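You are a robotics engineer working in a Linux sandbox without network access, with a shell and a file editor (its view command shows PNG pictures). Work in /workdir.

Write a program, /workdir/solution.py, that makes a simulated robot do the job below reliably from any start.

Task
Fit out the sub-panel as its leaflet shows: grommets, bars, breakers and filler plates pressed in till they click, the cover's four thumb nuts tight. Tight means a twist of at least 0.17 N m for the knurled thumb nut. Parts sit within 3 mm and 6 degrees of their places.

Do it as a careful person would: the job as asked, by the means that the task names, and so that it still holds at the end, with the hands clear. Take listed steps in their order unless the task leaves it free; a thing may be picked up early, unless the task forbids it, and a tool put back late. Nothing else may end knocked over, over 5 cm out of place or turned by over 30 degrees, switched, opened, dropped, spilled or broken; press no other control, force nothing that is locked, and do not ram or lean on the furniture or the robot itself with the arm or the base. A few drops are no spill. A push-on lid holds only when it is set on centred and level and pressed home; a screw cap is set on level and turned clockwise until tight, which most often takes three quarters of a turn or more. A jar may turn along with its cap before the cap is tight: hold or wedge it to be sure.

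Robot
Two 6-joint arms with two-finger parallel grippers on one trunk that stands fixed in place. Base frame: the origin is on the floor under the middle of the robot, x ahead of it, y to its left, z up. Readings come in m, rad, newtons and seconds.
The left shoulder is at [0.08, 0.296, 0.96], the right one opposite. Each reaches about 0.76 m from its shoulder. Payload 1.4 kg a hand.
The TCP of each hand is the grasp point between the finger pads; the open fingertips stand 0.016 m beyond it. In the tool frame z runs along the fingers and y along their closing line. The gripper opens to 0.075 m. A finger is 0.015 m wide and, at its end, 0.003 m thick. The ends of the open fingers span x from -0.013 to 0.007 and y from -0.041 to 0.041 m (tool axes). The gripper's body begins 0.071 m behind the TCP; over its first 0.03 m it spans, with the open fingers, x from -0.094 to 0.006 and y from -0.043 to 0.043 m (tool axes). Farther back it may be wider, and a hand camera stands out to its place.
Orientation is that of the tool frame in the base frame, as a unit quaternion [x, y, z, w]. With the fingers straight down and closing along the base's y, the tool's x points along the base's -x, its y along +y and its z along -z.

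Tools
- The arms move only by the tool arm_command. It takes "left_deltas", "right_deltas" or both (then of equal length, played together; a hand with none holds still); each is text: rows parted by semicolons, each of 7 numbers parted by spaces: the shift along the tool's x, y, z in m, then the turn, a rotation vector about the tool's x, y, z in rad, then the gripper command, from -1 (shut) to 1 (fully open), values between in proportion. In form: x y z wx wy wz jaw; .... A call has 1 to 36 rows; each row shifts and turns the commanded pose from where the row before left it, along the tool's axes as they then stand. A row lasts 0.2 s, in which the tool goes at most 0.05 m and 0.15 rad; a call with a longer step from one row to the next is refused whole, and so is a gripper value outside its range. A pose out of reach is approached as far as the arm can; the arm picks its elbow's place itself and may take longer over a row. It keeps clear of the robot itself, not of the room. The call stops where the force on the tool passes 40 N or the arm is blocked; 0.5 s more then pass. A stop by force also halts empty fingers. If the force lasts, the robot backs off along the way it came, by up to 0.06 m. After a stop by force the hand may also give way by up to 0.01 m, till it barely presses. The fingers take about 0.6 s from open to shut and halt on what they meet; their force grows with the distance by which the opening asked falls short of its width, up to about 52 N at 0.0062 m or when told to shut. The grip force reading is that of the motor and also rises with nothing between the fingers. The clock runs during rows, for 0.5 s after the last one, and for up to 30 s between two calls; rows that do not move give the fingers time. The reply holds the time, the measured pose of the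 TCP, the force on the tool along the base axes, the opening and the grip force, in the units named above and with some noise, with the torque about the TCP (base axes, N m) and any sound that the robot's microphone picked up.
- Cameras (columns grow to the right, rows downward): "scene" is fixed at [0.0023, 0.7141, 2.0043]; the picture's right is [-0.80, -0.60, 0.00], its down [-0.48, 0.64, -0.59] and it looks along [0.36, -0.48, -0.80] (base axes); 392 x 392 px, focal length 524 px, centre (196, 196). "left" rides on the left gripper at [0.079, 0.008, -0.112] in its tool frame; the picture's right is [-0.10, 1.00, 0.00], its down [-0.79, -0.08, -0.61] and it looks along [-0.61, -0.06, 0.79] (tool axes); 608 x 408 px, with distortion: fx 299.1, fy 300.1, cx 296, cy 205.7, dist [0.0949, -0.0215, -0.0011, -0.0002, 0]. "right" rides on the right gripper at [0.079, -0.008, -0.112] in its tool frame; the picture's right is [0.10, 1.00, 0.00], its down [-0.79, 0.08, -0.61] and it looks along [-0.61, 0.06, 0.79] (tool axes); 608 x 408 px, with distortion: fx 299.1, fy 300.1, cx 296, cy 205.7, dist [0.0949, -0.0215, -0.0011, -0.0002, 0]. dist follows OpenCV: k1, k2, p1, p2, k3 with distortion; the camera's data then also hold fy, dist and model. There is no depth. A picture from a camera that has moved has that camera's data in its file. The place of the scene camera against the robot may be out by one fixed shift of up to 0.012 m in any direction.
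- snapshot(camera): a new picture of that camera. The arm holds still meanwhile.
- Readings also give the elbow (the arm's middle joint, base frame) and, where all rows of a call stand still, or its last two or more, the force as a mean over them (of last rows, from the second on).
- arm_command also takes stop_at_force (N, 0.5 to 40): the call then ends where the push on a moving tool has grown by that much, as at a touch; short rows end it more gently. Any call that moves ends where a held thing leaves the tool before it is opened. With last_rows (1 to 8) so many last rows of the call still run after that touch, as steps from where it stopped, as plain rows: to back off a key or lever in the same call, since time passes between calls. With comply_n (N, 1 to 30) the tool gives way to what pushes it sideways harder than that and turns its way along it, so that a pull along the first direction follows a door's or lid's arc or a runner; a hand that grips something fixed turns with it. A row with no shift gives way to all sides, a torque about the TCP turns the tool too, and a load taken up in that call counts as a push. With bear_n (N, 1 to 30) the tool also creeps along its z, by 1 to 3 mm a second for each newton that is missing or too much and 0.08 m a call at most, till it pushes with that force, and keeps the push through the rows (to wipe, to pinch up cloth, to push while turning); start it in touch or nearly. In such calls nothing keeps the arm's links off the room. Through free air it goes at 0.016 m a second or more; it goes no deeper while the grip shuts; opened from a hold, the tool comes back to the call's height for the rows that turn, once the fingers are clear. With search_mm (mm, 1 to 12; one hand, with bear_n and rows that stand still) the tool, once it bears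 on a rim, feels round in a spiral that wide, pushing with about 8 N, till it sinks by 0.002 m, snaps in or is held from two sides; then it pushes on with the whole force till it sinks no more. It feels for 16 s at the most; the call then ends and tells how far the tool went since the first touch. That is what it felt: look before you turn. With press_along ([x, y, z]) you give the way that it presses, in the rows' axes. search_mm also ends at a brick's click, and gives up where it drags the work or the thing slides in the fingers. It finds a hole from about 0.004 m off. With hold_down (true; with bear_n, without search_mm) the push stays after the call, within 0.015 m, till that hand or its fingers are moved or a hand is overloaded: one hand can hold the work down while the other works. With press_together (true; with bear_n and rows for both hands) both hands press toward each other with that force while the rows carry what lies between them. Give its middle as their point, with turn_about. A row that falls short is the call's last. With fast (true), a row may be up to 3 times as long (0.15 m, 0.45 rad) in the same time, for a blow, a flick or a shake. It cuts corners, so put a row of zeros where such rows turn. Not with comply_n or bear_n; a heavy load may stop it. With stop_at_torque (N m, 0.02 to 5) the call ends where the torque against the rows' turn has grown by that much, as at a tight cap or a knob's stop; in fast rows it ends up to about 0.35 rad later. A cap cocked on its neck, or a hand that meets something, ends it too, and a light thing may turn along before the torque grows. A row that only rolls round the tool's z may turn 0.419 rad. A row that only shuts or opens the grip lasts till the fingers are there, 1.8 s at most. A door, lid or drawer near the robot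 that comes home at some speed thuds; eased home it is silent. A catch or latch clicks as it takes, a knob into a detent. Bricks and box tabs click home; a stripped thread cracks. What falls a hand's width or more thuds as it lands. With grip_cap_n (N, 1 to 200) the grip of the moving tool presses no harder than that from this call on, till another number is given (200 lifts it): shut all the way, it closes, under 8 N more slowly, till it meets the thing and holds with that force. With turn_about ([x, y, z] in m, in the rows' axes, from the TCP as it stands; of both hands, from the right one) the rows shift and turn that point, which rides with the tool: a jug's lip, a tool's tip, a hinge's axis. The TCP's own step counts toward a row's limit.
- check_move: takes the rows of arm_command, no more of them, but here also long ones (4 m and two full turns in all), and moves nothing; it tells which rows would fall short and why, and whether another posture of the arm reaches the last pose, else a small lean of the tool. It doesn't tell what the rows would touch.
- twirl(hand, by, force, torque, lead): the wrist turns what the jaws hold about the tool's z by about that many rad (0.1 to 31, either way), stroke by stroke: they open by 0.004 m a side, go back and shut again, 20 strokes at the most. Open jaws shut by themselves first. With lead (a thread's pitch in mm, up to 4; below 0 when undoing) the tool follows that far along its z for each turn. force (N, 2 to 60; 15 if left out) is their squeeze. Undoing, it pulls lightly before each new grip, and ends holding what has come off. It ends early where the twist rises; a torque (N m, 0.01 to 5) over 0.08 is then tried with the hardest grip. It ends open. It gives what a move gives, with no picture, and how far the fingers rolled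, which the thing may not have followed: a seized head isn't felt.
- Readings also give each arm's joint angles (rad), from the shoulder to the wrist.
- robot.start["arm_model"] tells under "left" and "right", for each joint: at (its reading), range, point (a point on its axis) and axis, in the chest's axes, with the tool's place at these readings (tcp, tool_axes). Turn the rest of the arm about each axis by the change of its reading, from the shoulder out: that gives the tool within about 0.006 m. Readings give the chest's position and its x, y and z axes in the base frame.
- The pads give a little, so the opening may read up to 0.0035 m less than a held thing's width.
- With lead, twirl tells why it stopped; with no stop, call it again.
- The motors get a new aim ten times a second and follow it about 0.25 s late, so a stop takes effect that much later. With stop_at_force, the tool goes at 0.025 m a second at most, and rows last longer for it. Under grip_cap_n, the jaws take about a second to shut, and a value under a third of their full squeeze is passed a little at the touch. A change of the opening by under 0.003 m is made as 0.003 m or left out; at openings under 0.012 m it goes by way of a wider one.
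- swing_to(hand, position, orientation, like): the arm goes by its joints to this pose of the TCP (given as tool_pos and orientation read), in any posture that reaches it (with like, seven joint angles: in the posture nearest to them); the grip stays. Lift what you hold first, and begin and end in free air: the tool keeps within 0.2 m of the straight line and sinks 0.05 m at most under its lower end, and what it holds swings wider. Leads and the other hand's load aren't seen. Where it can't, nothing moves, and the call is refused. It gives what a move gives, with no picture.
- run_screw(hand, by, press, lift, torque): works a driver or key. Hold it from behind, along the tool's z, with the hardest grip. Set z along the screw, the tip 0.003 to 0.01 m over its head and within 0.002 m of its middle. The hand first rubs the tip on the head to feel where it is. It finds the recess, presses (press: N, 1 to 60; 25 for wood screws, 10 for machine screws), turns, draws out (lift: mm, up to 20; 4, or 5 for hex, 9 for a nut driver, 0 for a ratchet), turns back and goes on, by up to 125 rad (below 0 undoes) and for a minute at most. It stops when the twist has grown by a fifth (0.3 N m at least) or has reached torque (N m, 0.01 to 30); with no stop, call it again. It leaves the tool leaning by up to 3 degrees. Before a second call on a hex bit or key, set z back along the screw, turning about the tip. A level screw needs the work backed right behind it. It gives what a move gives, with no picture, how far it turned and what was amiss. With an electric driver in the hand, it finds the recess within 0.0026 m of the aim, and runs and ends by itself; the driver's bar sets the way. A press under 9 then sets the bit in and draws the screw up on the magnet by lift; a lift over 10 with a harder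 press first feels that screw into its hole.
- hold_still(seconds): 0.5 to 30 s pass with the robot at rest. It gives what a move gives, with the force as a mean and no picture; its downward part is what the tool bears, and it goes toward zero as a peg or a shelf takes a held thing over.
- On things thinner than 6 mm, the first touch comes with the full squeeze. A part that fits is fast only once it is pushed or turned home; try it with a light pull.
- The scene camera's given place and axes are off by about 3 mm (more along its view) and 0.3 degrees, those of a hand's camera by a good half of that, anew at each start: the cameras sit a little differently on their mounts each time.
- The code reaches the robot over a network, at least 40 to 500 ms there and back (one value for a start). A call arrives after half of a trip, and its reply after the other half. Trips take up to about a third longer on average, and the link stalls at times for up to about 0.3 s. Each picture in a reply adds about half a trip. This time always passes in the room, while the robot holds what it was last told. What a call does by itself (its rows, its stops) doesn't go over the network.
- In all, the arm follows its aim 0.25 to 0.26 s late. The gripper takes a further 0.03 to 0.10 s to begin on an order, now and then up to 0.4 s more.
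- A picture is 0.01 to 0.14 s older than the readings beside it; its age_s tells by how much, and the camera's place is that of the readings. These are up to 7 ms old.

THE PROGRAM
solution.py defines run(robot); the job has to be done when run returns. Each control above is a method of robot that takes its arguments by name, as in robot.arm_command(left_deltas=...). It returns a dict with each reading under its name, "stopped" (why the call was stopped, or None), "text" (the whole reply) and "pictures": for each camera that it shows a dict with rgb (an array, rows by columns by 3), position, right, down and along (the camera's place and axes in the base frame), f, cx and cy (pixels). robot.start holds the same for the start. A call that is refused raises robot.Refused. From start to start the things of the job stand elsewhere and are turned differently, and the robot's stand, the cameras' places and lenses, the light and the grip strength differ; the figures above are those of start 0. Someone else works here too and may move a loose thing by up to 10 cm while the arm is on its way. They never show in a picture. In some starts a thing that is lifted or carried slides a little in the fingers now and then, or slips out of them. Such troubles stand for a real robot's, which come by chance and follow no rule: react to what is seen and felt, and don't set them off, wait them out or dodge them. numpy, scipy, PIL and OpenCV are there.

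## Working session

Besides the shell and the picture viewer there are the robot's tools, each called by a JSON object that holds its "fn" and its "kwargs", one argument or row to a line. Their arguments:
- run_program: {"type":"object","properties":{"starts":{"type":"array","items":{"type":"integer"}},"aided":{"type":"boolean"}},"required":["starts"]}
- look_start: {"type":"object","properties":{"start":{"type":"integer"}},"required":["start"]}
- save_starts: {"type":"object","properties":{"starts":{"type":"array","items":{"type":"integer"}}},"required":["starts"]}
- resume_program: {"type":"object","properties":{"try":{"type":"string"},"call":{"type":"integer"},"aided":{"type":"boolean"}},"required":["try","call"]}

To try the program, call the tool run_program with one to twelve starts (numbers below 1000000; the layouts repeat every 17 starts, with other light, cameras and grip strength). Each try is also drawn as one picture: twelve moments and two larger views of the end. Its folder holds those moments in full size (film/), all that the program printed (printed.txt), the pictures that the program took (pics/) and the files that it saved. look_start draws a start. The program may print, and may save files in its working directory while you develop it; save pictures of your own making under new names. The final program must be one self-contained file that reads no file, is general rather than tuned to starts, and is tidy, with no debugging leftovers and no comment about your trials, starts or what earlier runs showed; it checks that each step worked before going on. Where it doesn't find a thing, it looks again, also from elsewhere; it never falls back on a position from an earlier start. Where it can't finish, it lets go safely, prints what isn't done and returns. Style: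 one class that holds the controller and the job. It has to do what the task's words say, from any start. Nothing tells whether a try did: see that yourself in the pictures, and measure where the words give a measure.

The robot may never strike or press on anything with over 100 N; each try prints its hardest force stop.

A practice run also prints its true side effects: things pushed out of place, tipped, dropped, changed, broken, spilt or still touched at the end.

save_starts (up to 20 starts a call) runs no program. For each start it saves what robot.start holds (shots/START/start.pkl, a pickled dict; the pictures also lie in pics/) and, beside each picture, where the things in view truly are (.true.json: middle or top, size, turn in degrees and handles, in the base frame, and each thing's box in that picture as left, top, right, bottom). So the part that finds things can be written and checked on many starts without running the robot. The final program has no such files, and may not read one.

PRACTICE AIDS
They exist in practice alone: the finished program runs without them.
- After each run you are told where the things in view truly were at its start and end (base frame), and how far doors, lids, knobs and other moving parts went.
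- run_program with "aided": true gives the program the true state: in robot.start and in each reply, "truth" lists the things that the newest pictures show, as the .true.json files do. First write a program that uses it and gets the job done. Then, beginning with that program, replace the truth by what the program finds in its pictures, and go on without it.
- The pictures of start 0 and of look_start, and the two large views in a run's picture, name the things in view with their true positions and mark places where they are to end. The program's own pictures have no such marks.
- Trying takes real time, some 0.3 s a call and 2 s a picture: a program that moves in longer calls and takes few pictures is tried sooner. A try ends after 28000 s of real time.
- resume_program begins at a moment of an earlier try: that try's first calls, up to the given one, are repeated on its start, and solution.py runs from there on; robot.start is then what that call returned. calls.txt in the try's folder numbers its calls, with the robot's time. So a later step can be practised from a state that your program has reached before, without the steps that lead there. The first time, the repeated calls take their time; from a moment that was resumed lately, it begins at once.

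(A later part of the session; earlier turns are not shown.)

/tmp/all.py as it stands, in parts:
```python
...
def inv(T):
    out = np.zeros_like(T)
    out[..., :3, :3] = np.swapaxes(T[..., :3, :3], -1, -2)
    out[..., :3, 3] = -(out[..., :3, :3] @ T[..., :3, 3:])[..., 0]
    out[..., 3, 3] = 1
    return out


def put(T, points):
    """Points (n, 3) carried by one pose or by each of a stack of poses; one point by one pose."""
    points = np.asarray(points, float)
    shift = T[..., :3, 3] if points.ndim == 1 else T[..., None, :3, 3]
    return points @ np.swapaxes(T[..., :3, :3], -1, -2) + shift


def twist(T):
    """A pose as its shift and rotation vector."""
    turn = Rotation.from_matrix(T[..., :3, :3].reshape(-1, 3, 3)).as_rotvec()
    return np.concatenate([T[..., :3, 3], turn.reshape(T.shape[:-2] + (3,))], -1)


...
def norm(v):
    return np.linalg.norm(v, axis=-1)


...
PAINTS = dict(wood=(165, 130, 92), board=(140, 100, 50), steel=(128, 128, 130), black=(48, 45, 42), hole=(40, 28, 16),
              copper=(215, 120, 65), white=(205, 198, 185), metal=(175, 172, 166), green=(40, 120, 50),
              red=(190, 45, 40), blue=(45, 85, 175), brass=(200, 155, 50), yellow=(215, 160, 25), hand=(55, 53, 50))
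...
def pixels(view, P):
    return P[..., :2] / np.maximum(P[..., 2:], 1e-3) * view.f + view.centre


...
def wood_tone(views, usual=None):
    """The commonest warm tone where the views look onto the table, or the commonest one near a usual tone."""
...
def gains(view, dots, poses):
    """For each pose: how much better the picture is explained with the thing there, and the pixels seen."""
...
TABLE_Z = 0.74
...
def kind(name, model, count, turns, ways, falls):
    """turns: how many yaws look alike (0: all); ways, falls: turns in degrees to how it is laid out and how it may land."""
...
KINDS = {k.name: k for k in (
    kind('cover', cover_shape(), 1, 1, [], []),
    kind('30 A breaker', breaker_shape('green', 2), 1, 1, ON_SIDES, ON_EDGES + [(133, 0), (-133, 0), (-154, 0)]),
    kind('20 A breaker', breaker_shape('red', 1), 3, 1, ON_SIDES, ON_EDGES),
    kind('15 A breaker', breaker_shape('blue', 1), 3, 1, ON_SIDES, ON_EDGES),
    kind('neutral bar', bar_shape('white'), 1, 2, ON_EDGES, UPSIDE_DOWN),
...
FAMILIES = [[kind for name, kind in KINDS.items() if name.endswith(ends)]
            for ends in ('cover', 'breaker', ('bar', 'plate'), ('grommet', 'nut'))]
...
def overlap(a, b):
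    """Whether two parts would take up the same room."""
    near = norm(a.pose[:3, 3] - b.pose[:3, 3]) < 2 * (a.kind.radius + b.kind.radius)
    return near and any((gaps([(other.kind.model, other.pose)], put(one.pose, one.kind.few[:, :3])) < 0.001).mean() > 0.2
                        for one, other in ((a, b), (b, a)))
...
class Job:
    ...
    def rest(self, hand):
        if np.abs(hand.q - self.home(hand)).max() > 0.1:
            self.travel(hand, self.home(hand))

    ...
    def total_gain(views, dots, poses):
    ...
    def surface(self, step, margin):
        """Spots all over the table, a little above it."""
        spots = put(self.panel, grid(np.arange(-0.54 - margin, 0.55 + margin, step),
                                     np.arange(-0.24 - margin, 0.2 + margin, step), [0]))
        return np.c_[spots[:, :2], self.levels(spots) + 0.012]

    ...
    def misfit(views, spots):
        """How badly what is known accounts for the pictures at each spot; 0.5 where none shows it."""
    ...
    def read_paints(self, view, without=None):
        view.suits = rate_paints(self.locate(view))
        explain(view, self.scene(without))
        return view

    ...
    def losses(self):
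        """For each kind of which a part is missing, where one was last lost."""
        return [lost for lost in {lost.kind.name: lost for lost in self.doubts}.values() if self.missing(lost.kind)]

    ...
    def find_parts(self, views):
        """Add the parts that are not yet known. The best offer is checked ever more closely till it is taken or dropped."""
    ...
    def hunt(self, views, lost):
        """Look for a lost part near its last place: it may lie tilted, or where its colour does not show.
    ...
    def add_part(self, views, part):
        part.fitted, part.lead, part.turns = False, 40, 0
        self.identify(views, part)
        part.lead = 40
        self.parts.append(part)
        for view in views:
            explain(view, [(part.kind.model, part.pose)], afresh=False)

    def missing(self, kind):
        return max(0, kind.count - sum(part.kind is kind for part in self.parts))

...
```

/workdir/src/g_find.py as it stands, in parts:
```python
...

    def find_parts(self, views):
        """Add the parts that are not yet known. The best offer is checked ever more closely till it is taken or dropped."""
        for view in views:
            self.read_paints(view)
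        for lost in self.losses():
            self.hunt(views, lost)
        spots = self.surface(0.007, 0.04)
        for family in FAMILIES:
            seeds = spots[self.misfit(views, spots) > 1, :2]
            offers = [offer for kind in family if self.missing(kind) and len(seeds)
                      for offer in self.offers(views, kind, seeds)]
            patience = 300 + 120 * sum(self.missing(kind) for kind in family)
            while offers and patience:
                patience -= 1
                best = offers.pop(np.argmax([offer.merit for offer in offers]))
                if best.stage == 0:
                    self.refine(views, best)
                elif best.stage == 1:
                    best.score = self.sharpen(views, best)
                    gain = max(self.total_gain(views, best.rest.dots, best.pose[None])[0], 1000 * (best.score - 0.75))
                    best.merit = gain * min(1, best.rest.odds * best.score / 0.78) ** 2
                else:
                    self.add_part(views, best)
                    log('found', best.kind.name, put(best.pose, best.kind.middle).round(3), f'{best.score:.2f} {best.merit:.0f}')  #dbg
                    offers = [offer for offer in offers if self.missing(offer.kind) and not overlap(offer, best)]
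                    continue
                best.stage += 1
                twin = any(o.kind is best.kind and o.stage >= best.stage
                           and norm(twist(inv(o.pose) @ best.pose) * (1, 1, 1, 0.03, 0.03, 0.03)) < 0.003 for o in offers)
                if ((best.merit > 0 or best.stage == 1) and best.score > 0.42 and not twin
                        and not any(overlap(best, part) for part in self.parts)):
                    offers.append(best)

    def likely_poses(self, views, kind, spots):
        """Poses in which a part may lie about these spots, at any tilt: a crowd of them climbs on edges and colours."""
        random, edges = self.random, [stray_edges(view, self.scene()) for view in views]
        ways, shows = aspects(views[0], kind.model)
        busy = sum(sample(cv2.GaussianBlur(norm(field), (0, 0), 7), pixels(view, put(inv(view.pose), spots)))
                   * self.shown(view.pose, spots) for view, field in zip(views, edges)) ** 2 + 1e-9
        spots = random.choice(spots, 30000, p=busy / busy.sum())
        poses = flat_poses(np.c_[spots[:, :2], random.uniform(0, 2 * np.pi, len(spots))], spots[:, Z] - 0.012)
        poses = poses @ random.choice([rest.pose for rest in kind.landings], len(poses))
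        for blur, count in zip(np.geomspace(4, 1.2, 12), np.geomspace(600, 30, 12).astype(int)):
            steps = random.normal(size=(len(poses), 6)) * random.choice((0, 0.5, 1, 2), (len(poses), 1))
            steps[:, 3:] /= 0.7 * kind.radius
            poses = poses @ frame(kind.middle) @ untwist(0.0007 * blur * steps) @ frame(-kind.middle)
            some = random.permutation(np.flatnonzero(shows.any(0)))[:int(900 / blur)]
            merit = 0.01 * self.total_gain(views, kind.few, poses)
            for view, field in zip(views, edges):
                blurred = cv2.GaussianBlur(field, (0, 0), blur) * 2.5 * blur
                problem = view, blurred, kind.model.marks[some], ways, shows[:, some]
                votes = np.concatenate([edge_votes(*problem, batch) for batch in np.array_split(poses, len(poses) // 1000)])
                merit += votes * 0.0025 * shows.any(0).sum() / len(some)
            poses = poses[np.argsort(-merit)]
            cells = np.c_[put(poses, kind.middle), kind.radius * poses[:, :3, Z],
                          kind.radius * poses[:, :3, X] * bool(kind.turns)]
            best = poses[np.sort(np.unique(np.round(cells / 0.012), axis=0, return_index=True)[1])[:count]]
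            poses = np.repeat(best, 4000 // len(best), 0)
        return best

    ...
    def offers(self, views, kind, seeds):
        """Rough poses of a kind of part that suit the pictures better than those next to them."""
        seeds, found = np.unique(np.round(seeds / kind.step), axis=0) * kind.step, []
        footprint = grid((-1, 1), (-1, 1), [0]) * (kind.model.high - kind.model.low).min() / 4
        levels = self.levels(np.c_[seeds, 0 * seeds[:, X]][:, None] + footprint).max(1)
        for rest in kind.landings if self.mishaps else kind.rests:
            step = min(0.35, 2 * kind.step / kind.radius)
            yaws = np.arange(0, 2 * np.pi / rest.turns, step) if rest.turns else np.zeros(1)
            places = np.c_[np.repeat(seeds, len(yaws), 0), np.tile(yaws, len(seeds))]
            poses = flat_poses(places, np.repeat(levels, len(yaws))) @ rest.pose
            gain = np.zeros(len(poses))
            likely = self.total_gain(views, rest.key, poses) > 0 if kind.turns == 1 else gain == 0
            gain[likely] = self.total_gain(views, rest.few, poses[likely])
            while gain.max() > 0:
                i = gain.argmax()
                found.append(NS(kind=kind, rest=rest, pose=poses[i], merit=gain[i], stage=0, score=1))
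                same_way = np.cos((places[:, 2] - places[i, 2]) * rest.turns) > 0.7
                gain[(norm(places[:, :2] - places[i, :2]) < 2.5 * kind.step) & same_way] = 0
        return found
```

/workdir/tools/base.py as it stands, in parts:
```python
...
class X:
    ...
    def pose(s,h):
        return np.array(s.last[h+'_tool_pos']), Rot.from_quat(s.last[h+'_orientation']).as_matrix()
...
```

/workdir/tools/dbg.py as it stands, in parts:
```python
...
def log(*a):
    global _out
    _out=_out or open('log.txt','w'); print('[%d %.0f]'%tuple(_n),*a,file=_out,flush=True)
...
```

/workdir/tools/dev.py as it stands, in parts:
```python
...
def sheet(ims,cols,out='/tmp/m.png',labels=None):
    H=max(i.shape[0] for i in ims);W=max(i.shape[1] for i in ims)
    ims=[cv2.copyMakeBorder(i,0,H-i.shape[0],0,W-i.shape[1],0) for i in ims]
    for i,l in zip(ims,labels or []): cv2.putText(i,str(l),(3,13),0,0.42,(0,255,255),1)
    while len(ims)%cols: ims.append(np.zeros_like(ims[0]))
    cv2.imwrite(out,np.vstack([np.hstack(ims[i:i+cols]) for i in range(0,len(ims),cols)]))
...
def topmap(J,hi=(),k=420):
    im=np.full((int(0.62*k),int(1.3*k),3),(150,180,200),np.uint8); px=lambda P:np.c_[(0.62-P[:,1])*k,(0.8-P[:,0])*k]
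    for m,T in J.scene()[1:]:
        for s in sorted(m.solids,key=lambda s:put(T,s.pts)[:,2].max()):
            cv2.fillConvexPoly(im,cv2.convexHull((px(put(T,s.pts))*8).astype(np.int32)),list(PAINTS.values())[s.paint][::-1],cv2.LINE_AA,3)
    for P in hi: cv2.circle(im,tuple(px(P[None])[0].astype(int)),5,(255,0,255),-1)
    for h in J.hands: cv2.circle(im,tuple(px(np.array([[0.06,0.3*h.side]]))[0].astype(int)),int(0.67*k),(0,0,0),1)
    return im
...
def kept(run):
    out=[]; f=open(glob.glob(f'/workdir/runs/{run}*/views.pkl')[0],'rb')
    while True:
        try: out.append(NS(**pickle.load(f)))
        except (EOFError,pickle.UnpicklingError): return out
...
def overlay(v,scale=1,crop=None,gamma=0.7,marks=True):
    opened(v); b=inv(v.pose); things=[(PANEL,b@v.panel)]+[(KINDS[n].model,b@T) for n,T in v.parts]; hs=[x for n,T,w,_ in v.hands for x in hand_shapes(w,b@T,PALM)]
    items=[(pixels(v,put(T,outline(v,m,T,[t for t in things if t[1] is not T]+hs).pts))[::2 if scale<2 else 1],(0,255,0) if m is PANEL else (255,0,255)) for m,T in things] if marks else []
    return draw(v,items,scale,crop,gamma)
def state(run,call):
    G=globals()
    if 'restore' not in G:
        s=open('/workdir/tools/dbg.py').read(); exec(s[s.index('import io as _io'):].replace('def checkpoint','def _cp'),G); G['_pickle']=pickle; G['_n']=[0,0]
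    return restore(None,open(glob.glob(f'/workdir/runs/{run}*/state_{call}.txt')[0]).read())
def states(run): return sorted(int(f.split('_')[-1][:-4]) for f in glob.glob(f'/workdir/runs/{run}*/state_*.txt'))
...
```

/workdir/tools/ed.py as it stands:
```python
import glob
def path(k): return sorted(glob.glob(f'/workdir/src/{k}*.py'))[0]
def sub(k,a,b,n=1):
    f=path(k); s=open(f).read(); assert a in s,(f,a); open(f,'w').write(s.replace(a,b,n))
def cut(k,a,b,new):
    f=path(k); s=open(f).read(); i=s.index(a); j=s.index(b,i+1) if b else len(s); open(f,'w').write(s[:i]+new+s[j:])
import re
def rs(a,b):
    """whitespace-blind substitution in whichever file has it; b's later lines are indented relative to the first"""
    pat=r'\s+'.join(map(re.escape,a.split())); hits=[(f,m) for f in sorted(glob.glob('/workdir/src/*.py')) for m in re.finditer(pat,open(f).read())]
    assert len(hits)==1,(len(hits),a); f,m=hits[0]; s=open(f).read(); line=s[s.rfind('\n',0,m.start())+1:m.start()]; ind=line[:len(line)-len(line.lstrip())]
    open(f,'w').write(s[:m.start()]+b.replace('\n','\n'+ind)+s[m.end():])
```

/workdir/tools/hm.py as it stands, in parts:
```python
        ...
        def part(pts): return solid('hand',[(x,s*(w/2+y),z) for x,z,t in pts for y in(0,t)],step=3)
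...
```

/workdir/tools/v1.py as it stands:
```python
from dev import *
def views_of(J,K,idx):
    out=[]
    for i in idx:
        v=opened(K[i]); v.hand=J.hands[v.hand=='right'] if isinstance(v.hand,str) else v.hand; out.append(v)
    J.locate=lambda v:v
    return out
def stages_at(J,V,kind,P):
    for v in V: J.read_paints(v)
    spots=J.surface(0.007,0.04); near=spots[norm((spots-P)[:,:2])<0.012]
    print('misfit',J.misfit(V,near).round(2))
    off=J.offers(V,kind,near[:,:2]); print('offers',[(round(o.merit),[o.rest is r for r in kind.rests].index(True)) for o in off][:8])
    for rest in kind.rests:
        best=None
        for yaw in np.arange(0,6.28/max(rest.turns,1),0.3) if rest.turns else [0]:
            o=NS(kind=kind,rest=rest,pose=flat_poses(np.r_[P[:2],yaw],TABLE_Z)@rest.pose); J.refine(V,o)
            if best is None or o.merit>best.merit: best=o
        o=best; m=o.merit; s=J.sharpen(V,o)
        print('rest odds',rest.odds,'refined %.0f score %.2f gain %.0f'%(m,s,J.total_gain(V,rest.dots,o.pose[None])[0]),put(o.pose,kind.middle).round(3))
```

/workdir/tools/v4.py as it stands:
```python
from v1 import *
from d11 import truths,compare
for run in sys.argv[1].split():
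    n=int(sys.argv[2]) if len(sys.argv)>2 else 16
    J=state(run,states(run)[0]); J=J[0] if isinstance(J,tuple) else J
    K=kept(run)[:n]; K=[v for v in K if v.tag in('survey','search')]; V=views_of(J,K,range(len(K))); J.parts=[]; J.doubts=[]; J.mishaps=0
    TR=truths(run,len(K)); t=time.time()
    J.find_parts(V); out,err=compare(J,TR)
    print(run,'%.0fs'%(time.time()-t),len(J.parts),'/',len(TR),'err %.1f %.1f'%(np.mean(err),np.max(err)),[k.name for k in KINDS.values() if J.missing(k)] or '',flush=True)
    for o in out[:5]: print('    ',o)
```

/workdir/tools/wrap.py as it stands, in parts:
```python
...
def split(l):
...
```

```bash
cd /workdir/tools; cat > v5.py <<'EOF'
from v1 import *
run,name,x,y,n=sys.argv[1].split(',')
J=state(run,states(run)[0]); J=J[0] if isinstance(J,tuple) else J
K=kept(run)[:int(n)]; K=[v for v in K if v.tag in('survey','search')]; V=views_of(J,K,range(len(K))); J.doubts=[]; J.mishaps=0
P=np.array([float(x),float(y),TABLE_Z+0.012]); J.parts=[p for p in J.parts if norm((put(p.pose,p.kind.middle)-P)[:2])>0.02]
stages_at(J,V,KINDS[name],P)
ims=[]
for i,v in enumerate(V):
    uv=pixels(v,put(inv(v.pose),P))
    if (uv>0).all() and (uv<v.size).all() and put(inv(v.pose),P)[2]>0 and v.valid[int(uv[1]),int(uv[0])]: ims.append((i,overlay(v,2,(uv[0]-90,uv[1]-70,uv[0]+90,uv[1]+70),1,False)))
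sheet([m for _,m in ims],4,'/tmp/m_%s.png'%name[:3].strip(),[i for i,_ in ims])
EOF
TO=570 ./par v5.py "047_start100,neutral bar,0.306,0.283,24" "047_start99,ground bar,0.263,0.281,16"
```

```text
misfit [1.46 1.4  1.03 1.86 1.51 1.76 1.81 1.57]
offers [(11839, 0), (2808, 1), (235, 2)]
rest odds 1 refined 12482 score 0.60 gain 11150 [0.307 0.281 0.751]
rest odds 1 refined 6589 score 0.30 gain 5753 [0.308 0.282 0.748]
rest odds 1 refined 5150 score 0.33 gain -202 [0.304 0.279 0.748]
misfit [4.   3.85 4.   2.31 1.48 4.   0.49 4.   0.  ]
offers [(6199, 0), (5789, 1), (1538, 2)]
rest odds 1 refined 8611 score 0.60 gain 8618 [0.259 0.278 0.751]
rest odds 1 refined 5644 score 0.50 gain 4884 [0.256 0.278 0.748]
rest odds 1 refined -1742 score 0.39 gain -2954 [0.266 0.277 0.748]
```

```bash
cd /workdir/tools; cat > v6.py <<'EOF'
from v1 import *
run,name,n=sys.argv[1].split(',')
J=state(run,states(run)[0]); J=J[0] if isinstance(J,tuple) else J
K=kept(run)[:int(n)]; K=[v for v in K if v.tag in('survey','search')]; V=views_of(J,K,range(len(K))); J.doubts=[]; J.mishaps=0
J.parts=[]; tr=[]
r0,s0=J.refine,J.sharpen
def refine(views,o):
    m=o.merit; r0(views,o); tr.append((o.kind.name,'r',put(o.pose,o.kind.middle)[:2],m,o.merit))
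def sharpen(views,o):
    s=s0(views,o); tr.append((o.kind.name,'s',put(o.pose,o.kind.middle)[:2],o.merit,s)); return s
J.refine,J.sharpen=refine,sharpen
J.find_parts(V)
for p in J.parts: print(p.kind.name,put(p.pose,p.kind.middle).round(3),'%.2f %.0f'%(p.score,p.merit)) if name in p.kind.name else 0
T=[t for t in tr if name in t[0]]; print(len(T),'pops')
cells={}
for t in T: cells.setdefault(tuple((t[2]/0.06).round().astype(int)),[]).append(t)
for c,l in sorted(cells.items(),key=lambda x:-len(x[1]))[:12]: print(np.array(c)*0.06,len(l),'merit %.0f'%max(t[3] for t in l),'best score %.2f'%max([t[4] for t in l if t[1]=='s'] or [0]))
print('last',T[-1])
print('panel',J.panel[:2,3])
spots=J.surface(0.007,0.04); m=J.misfit(V,spots); im=topmap(J,k=700)
for s,x in zip(spots,m):
    if x>1: cv2.circle(im,(int((0.62-s[1])*700),int((0.8-s[0])*700)),1,(0,0,int(min(255,x*64))),-1)
cv2.imwrite('/tmp/m_%s.png'%run,im)
EOF
TO=570 ./par v6.py "047_start100,bar,16" "047_start99,bar,16"; python3 -c "
import cv2,numpy as np
cv2.imwrite('/tmp/m.png',np.vstack([cv2.imread('/tmp/m_047_start%d.png'%k) for k in (100,99)]))"
```

```text
ground bar [0.412 0.486 0.748] 0.58 9854
729 pops
[ 0.66 -0.42] 132 merit 11557 best score 0.26
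[0.66 0.3 ] 63 merit 7033 best score 0.13
[ 0.66 -0.12] 55 merit 6167 best score 0.14
[ 0.6  -0.42] 47 merit 8417 best score 0.30
[ 0.6  -0.18] 47 merit 8410 best score 0.23
[ 0.6  -0.12] 37 merit 6498 best score 0.24
[0.6  0.24] 31 merit 8178 best score 0.17
[0.6  0.12] 28 merit 9711 best score 0.18
[0.6  0.42] 26 merit 6568 best score 0.21
[0.66 0.24] 25 merit 7934 best score 0.16
[ 0.66 -0.36] 22 merit 8812 best score 0.30
[ 0.6  -0.06] 21 merit 5773 best score 0.25
last ('neutral bar', 's', array([ 0.61198383, -0.34039063]), np.float64(3853.2933959960938), np.float64(0.18085491483405286))
panel [0.42299905 0.01889144]
neutral bar [0.224 0.074 0.748] 0.61 11221
599 pops
[ 0.6 -0.3] 126 merit 22952 best score 0.18
[ 0.54 -0.3 ] 90 merit 24439 best score 0.29
[ 0.6  -0.36] 83 merit 21729 best score 0.21
[ 0.54 -0.36] 82 merit 24600 best score 0.28
[ 0.54 -0.48] 73 merit 19561 best score 0.32
[ 0.54 -0.24] 32 merit 18237 best score 0.38
[ 0.54 -0.42] 24 merit 18453 best score 0.27
[0.54 0.  ] 19 merit 16687 best score 0.29
[0.54 0.06] 17 merit 16152 best score 0.27
[ 0.54 -0.06] 16 merit 16752 best score 0.28
[ 0.6  -0.48] 11 merit 13671 best score 0.25
[0.24 0.06] 8 merit 19646 best score 0.61
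last ('ground bar', 'r', array([ 0.546  , -0.30625]), np.float64(6286.7509765625), np.float64(1546.4026489257812))
panel [ 0.3610911  -0.13525139]
```

View /tmp/m.png

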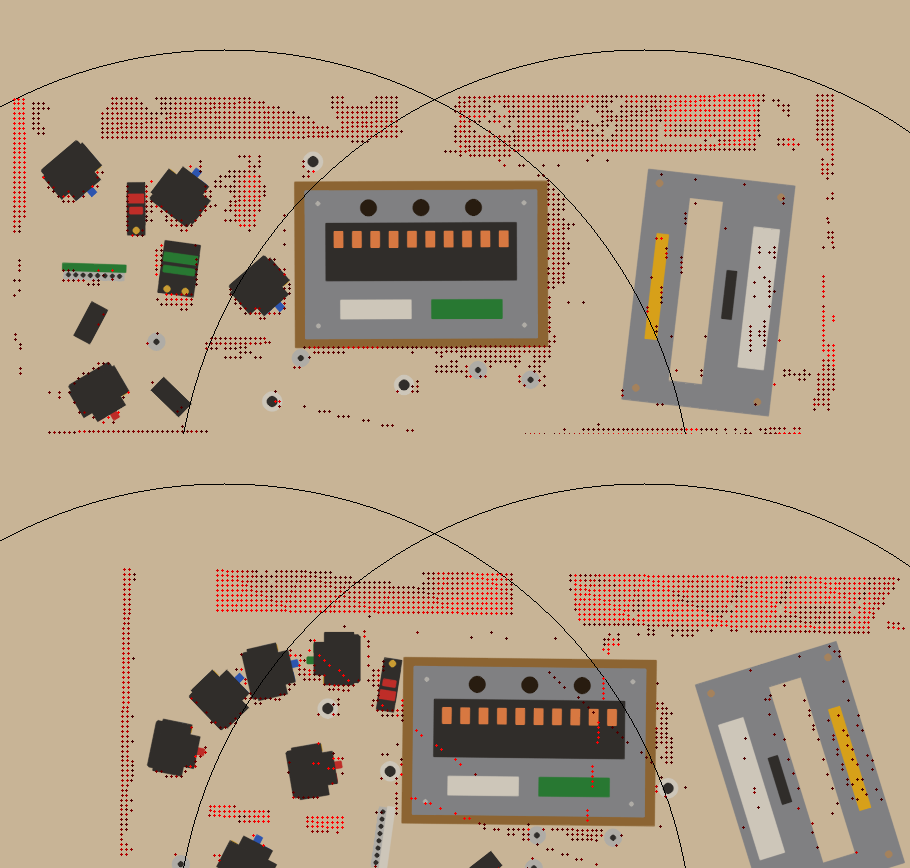

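```bash
cd /workdir; cat > /tmp/e.py <<'EOF'
from ed import *
cut('g','    def find_parts(self, views):','    def likely_poses','''    def find_parts(self, views):
        """Add the parts that are not yet known."""
        for view in views:
            self.read_paints(view)
        for lost in self.losses():
            self.hunt(views, lost)
        spots = self.surface(0.007, 0.04)
        for family in FAMILIES:
            seeds = spots[self.misfit(views, spots) > 1, :2]
            offers = [offer for kind in family if self.missing(kind) and len(seeds)
                      for offer in self.offers(views, kind, seeds)]
            self.sift(views, offers, 150 + 120 * sum(map(self.missing, family)))

    def sift(self, views, offers, patience):
        """Check the best offer ever more closely till it is taken or dropped; a dud casts doubt on those around it."""
        while offers and patience:
            patience -= 1
            best = offers.pop(np.argmax([offer.merit * offer.faith for offer in offers]))
            if best.stage == 0:
                self.refine(views, best)
            elif best.stage == 1:
                best.score = self.sharpen(views, best)
                gain = max(self.total_gain(views, best.rest.dots, best.pose[None])[0], 1000 * (best.score - 0.75))
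                best.merit = gain * min(1, best.rest.odds * best.score / 0.78) ** 2
            else:
                self.add_part(views, best)
                log('found', best.kind.name, put(best.pose, best.kind.middle).round(3), f'{best.score:.2f} {best.merit:.0f}')  #dbg
                offers = [offer for offer in offers if self.missing(offer.kind) and not overlap(offer, best)]
                continue
            best.stage += 1
            twin = any(o.kind is best.kind and o.stage >= best.stage
                       and norm(twist(inv(o.pose) @ best.pose) * (1, 1, 1, 0.03, 0.03, 0.03)) < 0.003 for o in offers)
            if best.score < 0.42:
                for offer in offers:
                    offer.faith *= 1 - 0.15 * np.exp(-(norm(offer.place - best.place) / 0.07) ** 2)
            elif (best.merit > 0 or best.stage == 1) and not twin and not any(overlap(best, part) for part in self.parts):
                offers.append(best)

''')
rs("found.append(NS(kind=kind, rest=rest, pose=poses[i], merit=gain[i], stage=0, score=1))","found.append(NS(kind=kind, rest=rest, pose=poses[i], place=places[i, :2], merit=gain[i], stage=0, score=1,\n                faith=1))")
EOF
cd tools; PYTHONPATH=. python3 /tmp/e.py; TO=570 ./par v4.py "047_start100 047_start101 047_start102 047_start103 044_start49 044_start50 044_start64" "047_start99 047_start104 047_start105 047_start106 044_start74 044_start76 044_start82"
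```

```text
047_start100 50s 18 / 17 err 0.9 2.0 ['20 A breaker']
     MISS 20 A breaker [0.509, 0.263, 0.777] t0 -> none
047_start101 26s 19 / 19 err 1.0 2.1 
047_start102 33s 19 / 16 err 1.1 2.1 
047_start103 19s 19 / 18 err 0.9 2.0 
044_start49 30s 19 / 17 err 1.0 1.7 
044_start50 22s 19 / 19 err 0.9 1.8 
044_start64 24s 19 / 17 err 1.0 2.0 
047_start99 56s 19 / 18 err 0.7 1.9 
047_start104 52s 19 / 16 err 0.8 1.5 
047_start105 24s 19 / 18 err 1.0 2.6 
047_start106 34s 19 / 16 err 0.7 1.3 
044_start74 57s 19 / 18 err 0.6 1.5 
     MISS 15 A breaker [0.242, 0.015, 0.752] t90 -> none
     EXTRA 15 A breaker [ 0.155 -0.409  0.778] 0.75 4925
044_start76 12s 19 / 17 err 0.7 1.3 
044_start82 30s 19 / 18 err 1.0 3.0 
```

```bash
cd /workdir/tools; grep -n "found 15" ../runs/044_start74/log.txt | head -5 | cut -c1-120; cat > v7.py <<'EOF'
from v1 import *
run='044_start74'
J=state(run,states(run)[0]); J=J[0] if isinstance(J,tuple) else J
K=kept(run)[:16]; V=views_of(J,K,range(len(K))); J.parts=[]; J.doubts=[]; J.mishaps=0
J.find_parts(V)
ims=[]
for P in (np.array([0.155,-0.409,0.778]),np.array([0.242,0.015,0.752])):
  for i,v in enumerate(V):
    uv=pixels(v,put(inv(v.pose),P))
    if (uv>-30).all() and (uv<v.size+30).all() and put(inv(v.pose),P)[2]>0:
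        v.parts=[(p.kind.name,p.pose) for p in J.parts]; ims.append((i,overlay(v,2,(uv[0]-90,uv[1]-70,uv[0]+90,uv[1]+70),1,True)))
sheet([m for _,m in ims],4,'/tmp/m.png',[i for i,_ in ims])
for p in J.parts:
    if 'breaker' in p.kind.name: print(p.kind.name,put(p.pose,p.kind.middle).round(3),'%.2f %.0f'%(p.score,p.merit),p.scores.round(2))
EOF
python3 v7.py
```

```text
38:[40 103] found 15 A breaker [0.253 0.018 0.752] 0.60 31547
40:[40 103] found 15 A breaker [0.534 0.347 0.752] 0.71 30738
42:[40 103] found 15 A breaker [0.489 0.264 0.778] 0.72 16677
30 A breaker [0.414 0.355 0.765] 0.67 49597 [0.66 0.64 0.72 0.67]
15 A breaker [0.534 0.347 0.752] 0.71 30880 [0.69 0.74 0.74 0.68]
20 A breaker [0.534 0.451 0.752] 0.67 34487 [0.62 0.71 0.71 0.73]
20 A breaker [0.293 0.196 0.752] 0.66 41143 [0.72 0.62 0.64 0.64]
15 A breaker [0.488 0.264 0.778] 0.70 15549 [0.71 0.69 0.68 0.74]
20 A breaker [0.514 0.202 0.778] 0.74 10762 [0.76 0.67 0.7  0.81]
15 A breaker [ 0.155 -0.409  0.778] 0.75 4925 [0.75]
```

View /tmp/m.png

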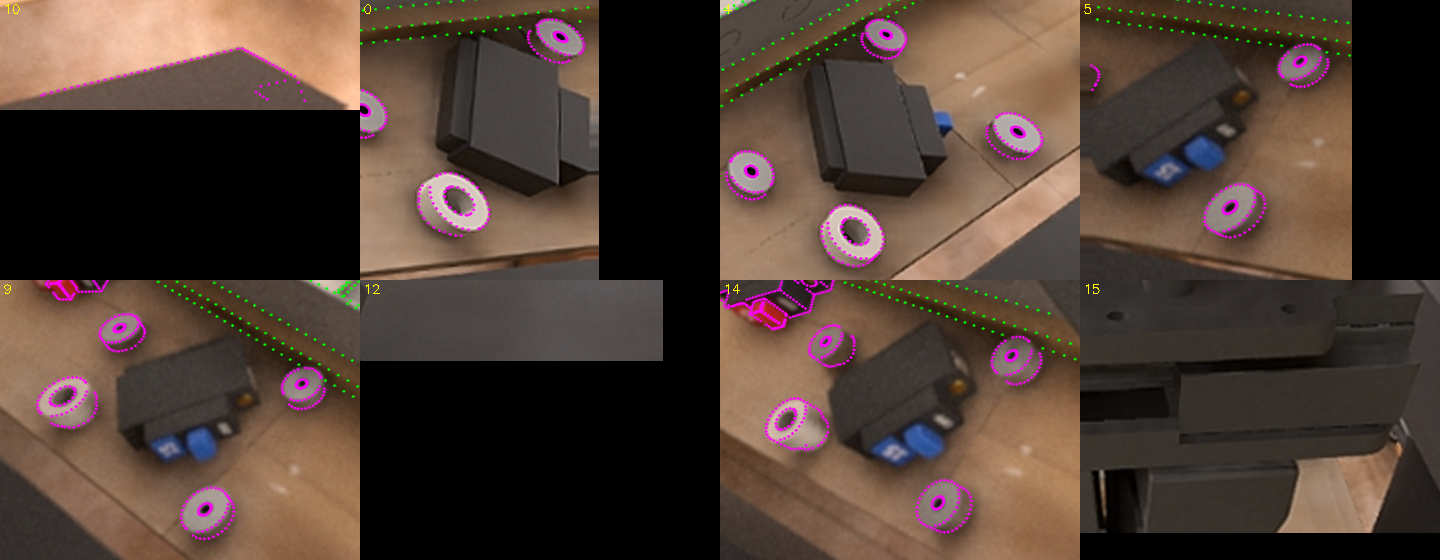

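```bash
cd /workdir/tools; cat > v8.py <<'EOF'
from v1 import *
run,x,y=sys.argv[1].split(','); P=np.array([float(x),float(y)])
J=state(run,states(run)[0]); J=J[0] if isinstance(J,tuple) else J
K=kept(run)[:16]; V=views_of(J,K,range(len(K))); J.parts=[]; J.doubts=[]; J.mishaps=0
s0=J.sharpen
def sharpen(views,o):
    s=s0(views,o); m=put(o.pose,o.kind.middle)
    if norm(m[:2]-P)<0.06 and 'breaker' in o.kind.name: print(o.kind.name,m.round(3),'yaw %.0f'%np.degrees(twist(o.pose@inv(o.rest.pose))[5]),[o.rest is r for r in o.kind.rests].index(True),'merit %.0f faith %.2f score %.2f'%(o.merit,o.faith,s))
    return s
J.sharpen=sharpen
J.find_parts(V)
EOF
TO=570 ./par v8.py "044_start74,0.25,0.018" "047_start100,0.509,0.263" | head -70
```

```text
15 A breaker [0.253 0.018 0.752] yaw 57 2 merit 55405 faith 1.00 score 0.60
15 A breaker [0.253 0.018 0.752] yaw -124 1 merit 52456 faith 1.00 score 0.45
15 A breaker [0.253 0.018 0.752] yaw 90 2 merit 50393 faith 1.00 score 0.26
15 A breaker [0.254 0.024 0.752] yaw -178 2 merit 49525 faith 0.85 score 0.22
15 A breaker [0.244 0.023 0.752] yaw -3 2 merit 48181 faith 0.73 score 0.21
15 A breaker [0.253 0.018 0.752] yaw -124 1 merit 52456 faith 0.62 score 0.45
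15 A breaker [0.249 0.019 0.752] yaw 97 2 merit 50425 faith 0.63 score 0.25
15 A breaker [0.253 0.018 0.752] yaw 57 2 merit 51102 faith 0.58 score 0.60
15 A breaker [0.256 0.024 0.752] yaw -37 1 merit 46162 faith 0.53 score 0.21
15 A breaker [0.258 0.025 0.752] yaw -33 1 merit 38486 faith 0.54 score 0.23
15 A breaker [0.244 0.02  0.752] yaw -96 1 merit 41238 faith 0.45 score 0.19
15 A breaker [0.253 0.018 0.752] yaw 57 2 merit 46888 faith 0.39 score 0.60
15 A breaker [0.253 0.018 0.752] yaw 89 2 merit 45179 faith 0.38 score 0.27
15 A breaker [0.254 0.025 0.752] yaw 6 1 merit 48412 faith 0.30 score 0.23
15 A breaker [0.253 0.018 0.752] yaw 57 2 merit 43020 faith 0.30 score 0.60
15 A breaker [0.251 0.022 0.752] yaw -139 1 merit 50625 faith 0.26 score 0.26
15 A breaker [0.245 0.021 0.752] yaw -99 1 merit 38793 faith 0.26 score 0.22
15 A breaker [0.252 0.02  0.752] yaw -145 1 merit 40841 faith 0.24 score 0.24
15 A breaker [0.253 0.018 0.752] yaw 57 2 merit 51962 faith 0.19 score 0.60
15 A breaker [0.251 0.021 0.752] yaw -136 1 merit 41814 faith 0.23 score 0.27
15 A breaker [0.25  0.03  0.752] yaw -39 2 merit 47451 faith 0.15 score 0.22
15 A breaker [0.247 0.026 0.752] yaw -90 2 merit 49612 faith 0.12 score 0.20
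15 A breaker [0.248 0.029 0.752] yaw 41 2 merit 34046 faith 0.18 score 0.20
15 A breaker [0.239 0.014 0.752] yaw -86 1 merit 16818 faith 0.25 score 0.16
15 A breaker [0.25  0.028 0.752] yaw 145 1 merit 41497 faith 0.12 score 0.21
15 A breaker [ 0.277 -0.001  0.752] yaw -38 1 merit 24468 faith 0.16 score 0.21
15 A breaker [0.249 0.027 0.752] yaw 73 2 merit 32330 faith 0.15 score 0.22
15 A breaker [0.263 0.033 0.752] yaw 138 2 merit 33425 faith 0.10 score 0.16
15 A breaker [0.255 0.026 0.752] yaw -97 2 merit 39068 faith 0.09 score 0.20
15 A breaker [0.249 0.022 0.752] yaw 29 2 merit 41888 faith 0.07 score 0.21
15 A breaker [0.253 0.026 0.752] yaw -169 2 merit 38463 faith 0.06 score 0.21
15 A breaker [0.253 0.018 0.752] yaw 57 2 merit 45205 faith 0.05 score 0.60
15 A breaker [0.257 0.009 0.752] yaw 176 1 merit 38215 faith 0.05 score 0.18
15 A breaker [0.253 0.02  0.752] yaw -45 1 merit 42615 faith 0.04 score 0.20
15 A breaker [0.254 0.024 0.752] yaw -177 2 merit 45761 faith 0.03 score 0.22
15 A breaker [0.272 0.005 0.752] yaw -73 2 merit 22139 faith 0.08 score 0.13
15 A breaker [0.254 0.024 0.752] yaw 4 1 merit 40897 faith 0.02 score 0.24
15 A breaker [0.253 0.018 0.752] yaw -124 1 merit 51513 faith 0.02 score 0.45
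15 A breaker [0.255 0.021 0.752] yaw 18 2 merit 40802 faith 0.03 score 0.20
15 A breaker [0.249 0.03  0.752] yaw -15 1 merit 29740 faith 0.03 score 0.18
15 A breaker [0.276 0.001 0.752] yaw -48 1 merit 23201 faith 0.07 score 0.18
15 A breaker [0.259 0.04  0.752] yaw -53 1 merit 29548 faith 0.03 score 0.13
15 A breaker [0.234 0.003 0.752] yaw 104 1 merit 14166 faith 0.04 score 0.14
15 A breaker [0.254 0.043 0.752] yaw 176 2 merit 24212 faith 0.03 score 0.17
15 A breaker [0.267 0.001 0.752] yaw -153 1 merit 26511 faith 0.05 score 0.19
15 A breaker [0.254 0.018 0.752] yaw 56 2 merit 37398 faith 0.02 score 0.49
15 A breaker [0.265 0.004 0.752] yaw 19 2 merit 27240 faith 0.03 score 0.17
15 A breaker [ 0.299 -0.002  0.752] yaw 70 2 merit 18208 faith 0.03 score 0.17
15 A breaker [0.24  0.024 0.752] yaw -49 1 merit 23014 faith 0.02 score 0.17
15 A breaker [0.263 0.033 0.752] yaw -38 1 merit 33269 faith 0.01 score 0.17
15 A breaker [0.246 0.013 0.752] yaw -71 2 merit 25296 faith 0.01 score 0.15
15 A breaker [0.278 0.013 0.752] yaw 138 1 merit 23446 faith 0.02 score 0.16
15 A breaker [0.244 0.073 0.752] yaw -57 1 merit 16971 faith 0.02 score 0.12
15 A breaker [0.254 0.023 0.752] yaw -179 2 merit 38817 faith 0.00 score 0.22
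```

```bash
cd /workdir; cat > /tmp/e.py <<'EOF'
from ed import *
rs("""for offer in offers:
                    offer.faith *= 1 - 0.15 * np.exp(-(norm(offer.place - best.place) / 0.07) ** 2)""","""for offer in filter(lambda offer: offer.stage < 2 or offer.score < 0.55, offers):
    offer.faith *= 1 - 0.12 * np.exp(-(norm(offer.place - best.place) / 0.07) ** 2)""")
rs("a dud casts doubt on those around it.","duds cast doubt on the unproven near them.")
EOF
cd tools; PYTHONPATH=. python3 /tmp/e.py; cat /tmp/b.txt | head -20;  TO=570 ./par v5.py "047_start100,20 A breaker,0.509,0.263,16" "044_start74,15 A breaker,0.253,0.018,16"
```

```text
misfit [2.42 3.71 2.02 2.84 3.22 3.9  2.47 3.81]
offers []
rest odds 1 refined 5174 score 0.64 gain 1214 [0.511 0.263 0.778]
rest odds 1 refined -9145 score 0.22 gain -14092 [0.507 0.269 0.752]
rest odds 1 refined -8822 score 0.23 gain -15925 [0.506 0.256 0.752]
misfit [4. 4. 4. 4. 4. 4. 4. 4. 4. 4. 4. 4.]
offers [(50500, 1), (48556, 1), (45045, 1), (42973, 1), (30327, 1), (61049, 2), (56267, 2), (56079, 2)]
rest odds 1 refined 34428 score 0.13 gain 33026 [0.253 0.03  0.778]
rest odds 1 refined 52742 score 0.45 gain 51996 [0.253 0.018 0.752]
rest odds 1 refined 55778 score 0.60 gain 53844 [0.253 0.018 0.752]
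```

View /tmp/m_20.png

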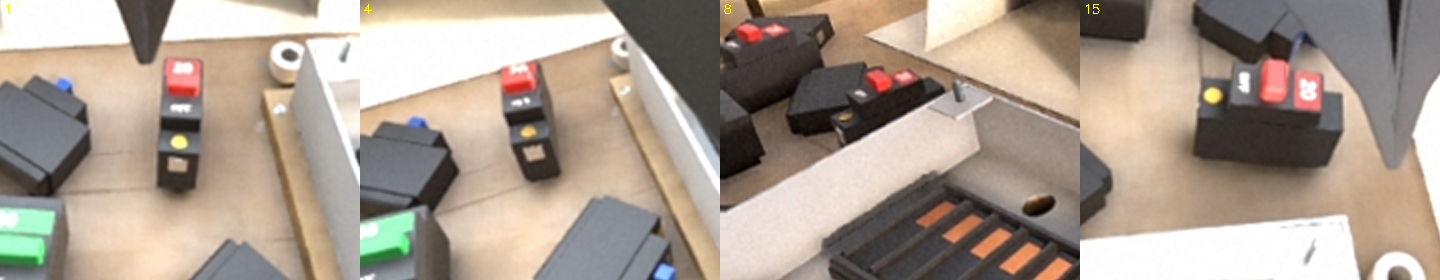

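```bash
cd /workdir/tools; cat > v9.py <<'EOF'
from v1 import *
run='047_start100'
J=state(run,states(run)[0]); J=J[0] if isinstance(J,tuple) else J
K=kept(run)[:16]; V=views_of(J,K,range(len(K))); J.doubts=[]; J.mishaps=0
P=np.array([0.511,0.263,0.778]); part=min(J.parts,key=lambda p:norm(put(p.pose,p.kind.middle)-P)); J.parts=[p for p in J.parts if p is not part]
print(part.kind.name,put(part.pose,part.kind.middle))
ims=[]; cols=np.array(list(PAINTS.values()),np.uint8); rest=part.kind.rests[0]
for i,v in enumerate(V):
    J.read_paints(v); g,a=gains(v,rest.dots,part.pose[None]); k,ka=gains(v,rest.key,part.pose[None])
    if a[0]>50:
        print(i,v.hand.name,'gain %.0f area %.0f key %.0f/%.0f'%(g[0],a[0],k[0],ka[0]),wood_tone([v],v.hand.wood).round(2),v.hand.wood.round(2))
        ims+= [v.rgb[::-1,::-1,::-1].copy(),cv2.resize(cols[v.suits.argmax(-1)],tuple(v.size),interpolation=0)[::-1,::-1,::-1].copy()]
sheet(ims[:12],4)
EOF
python3 v9.py
```

```text
20 A breaker [0.51012631 0.2623111  0.7775    ]
1 left gain 1128 area 1589 key 220/73 [5.3  0.26 0.01] [5.37 0.26 0.01]
2 left gain 1747 area 1944 key 321/126 [5.37 0.27 0.01] [5.37 0.26 0.01]
3 left gain 609 area 1984 key 188/139 [5.35 0.28 0.01] [5.37 0.26 0.01]
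4 left gain 1323 area 1639 key 189/64 [5.4  0.25 0.01] [5.37 0.26 0.01]
5 right gain 220 area 69 key 0/0 [5.22 0.45 0.02] [5.18 0.44 0.02]
8 right gain 2246 area 1219 key 176/44 [5.1  0.46 0.01] [5.18 0.44 0.02]
9 right gain 159 area 167 key 0/0 [5.14 0.44 0.02] [5.18 0.44 0.02]
12 left gain 968 area 322 key 0/0 [5.38 0.3  0.02] [5.37 0.26 0.01]
15 left gain 6188 area 3630 key 360/112 [5.25 0.28 0.01] [5.37 0.26 0.01]
```

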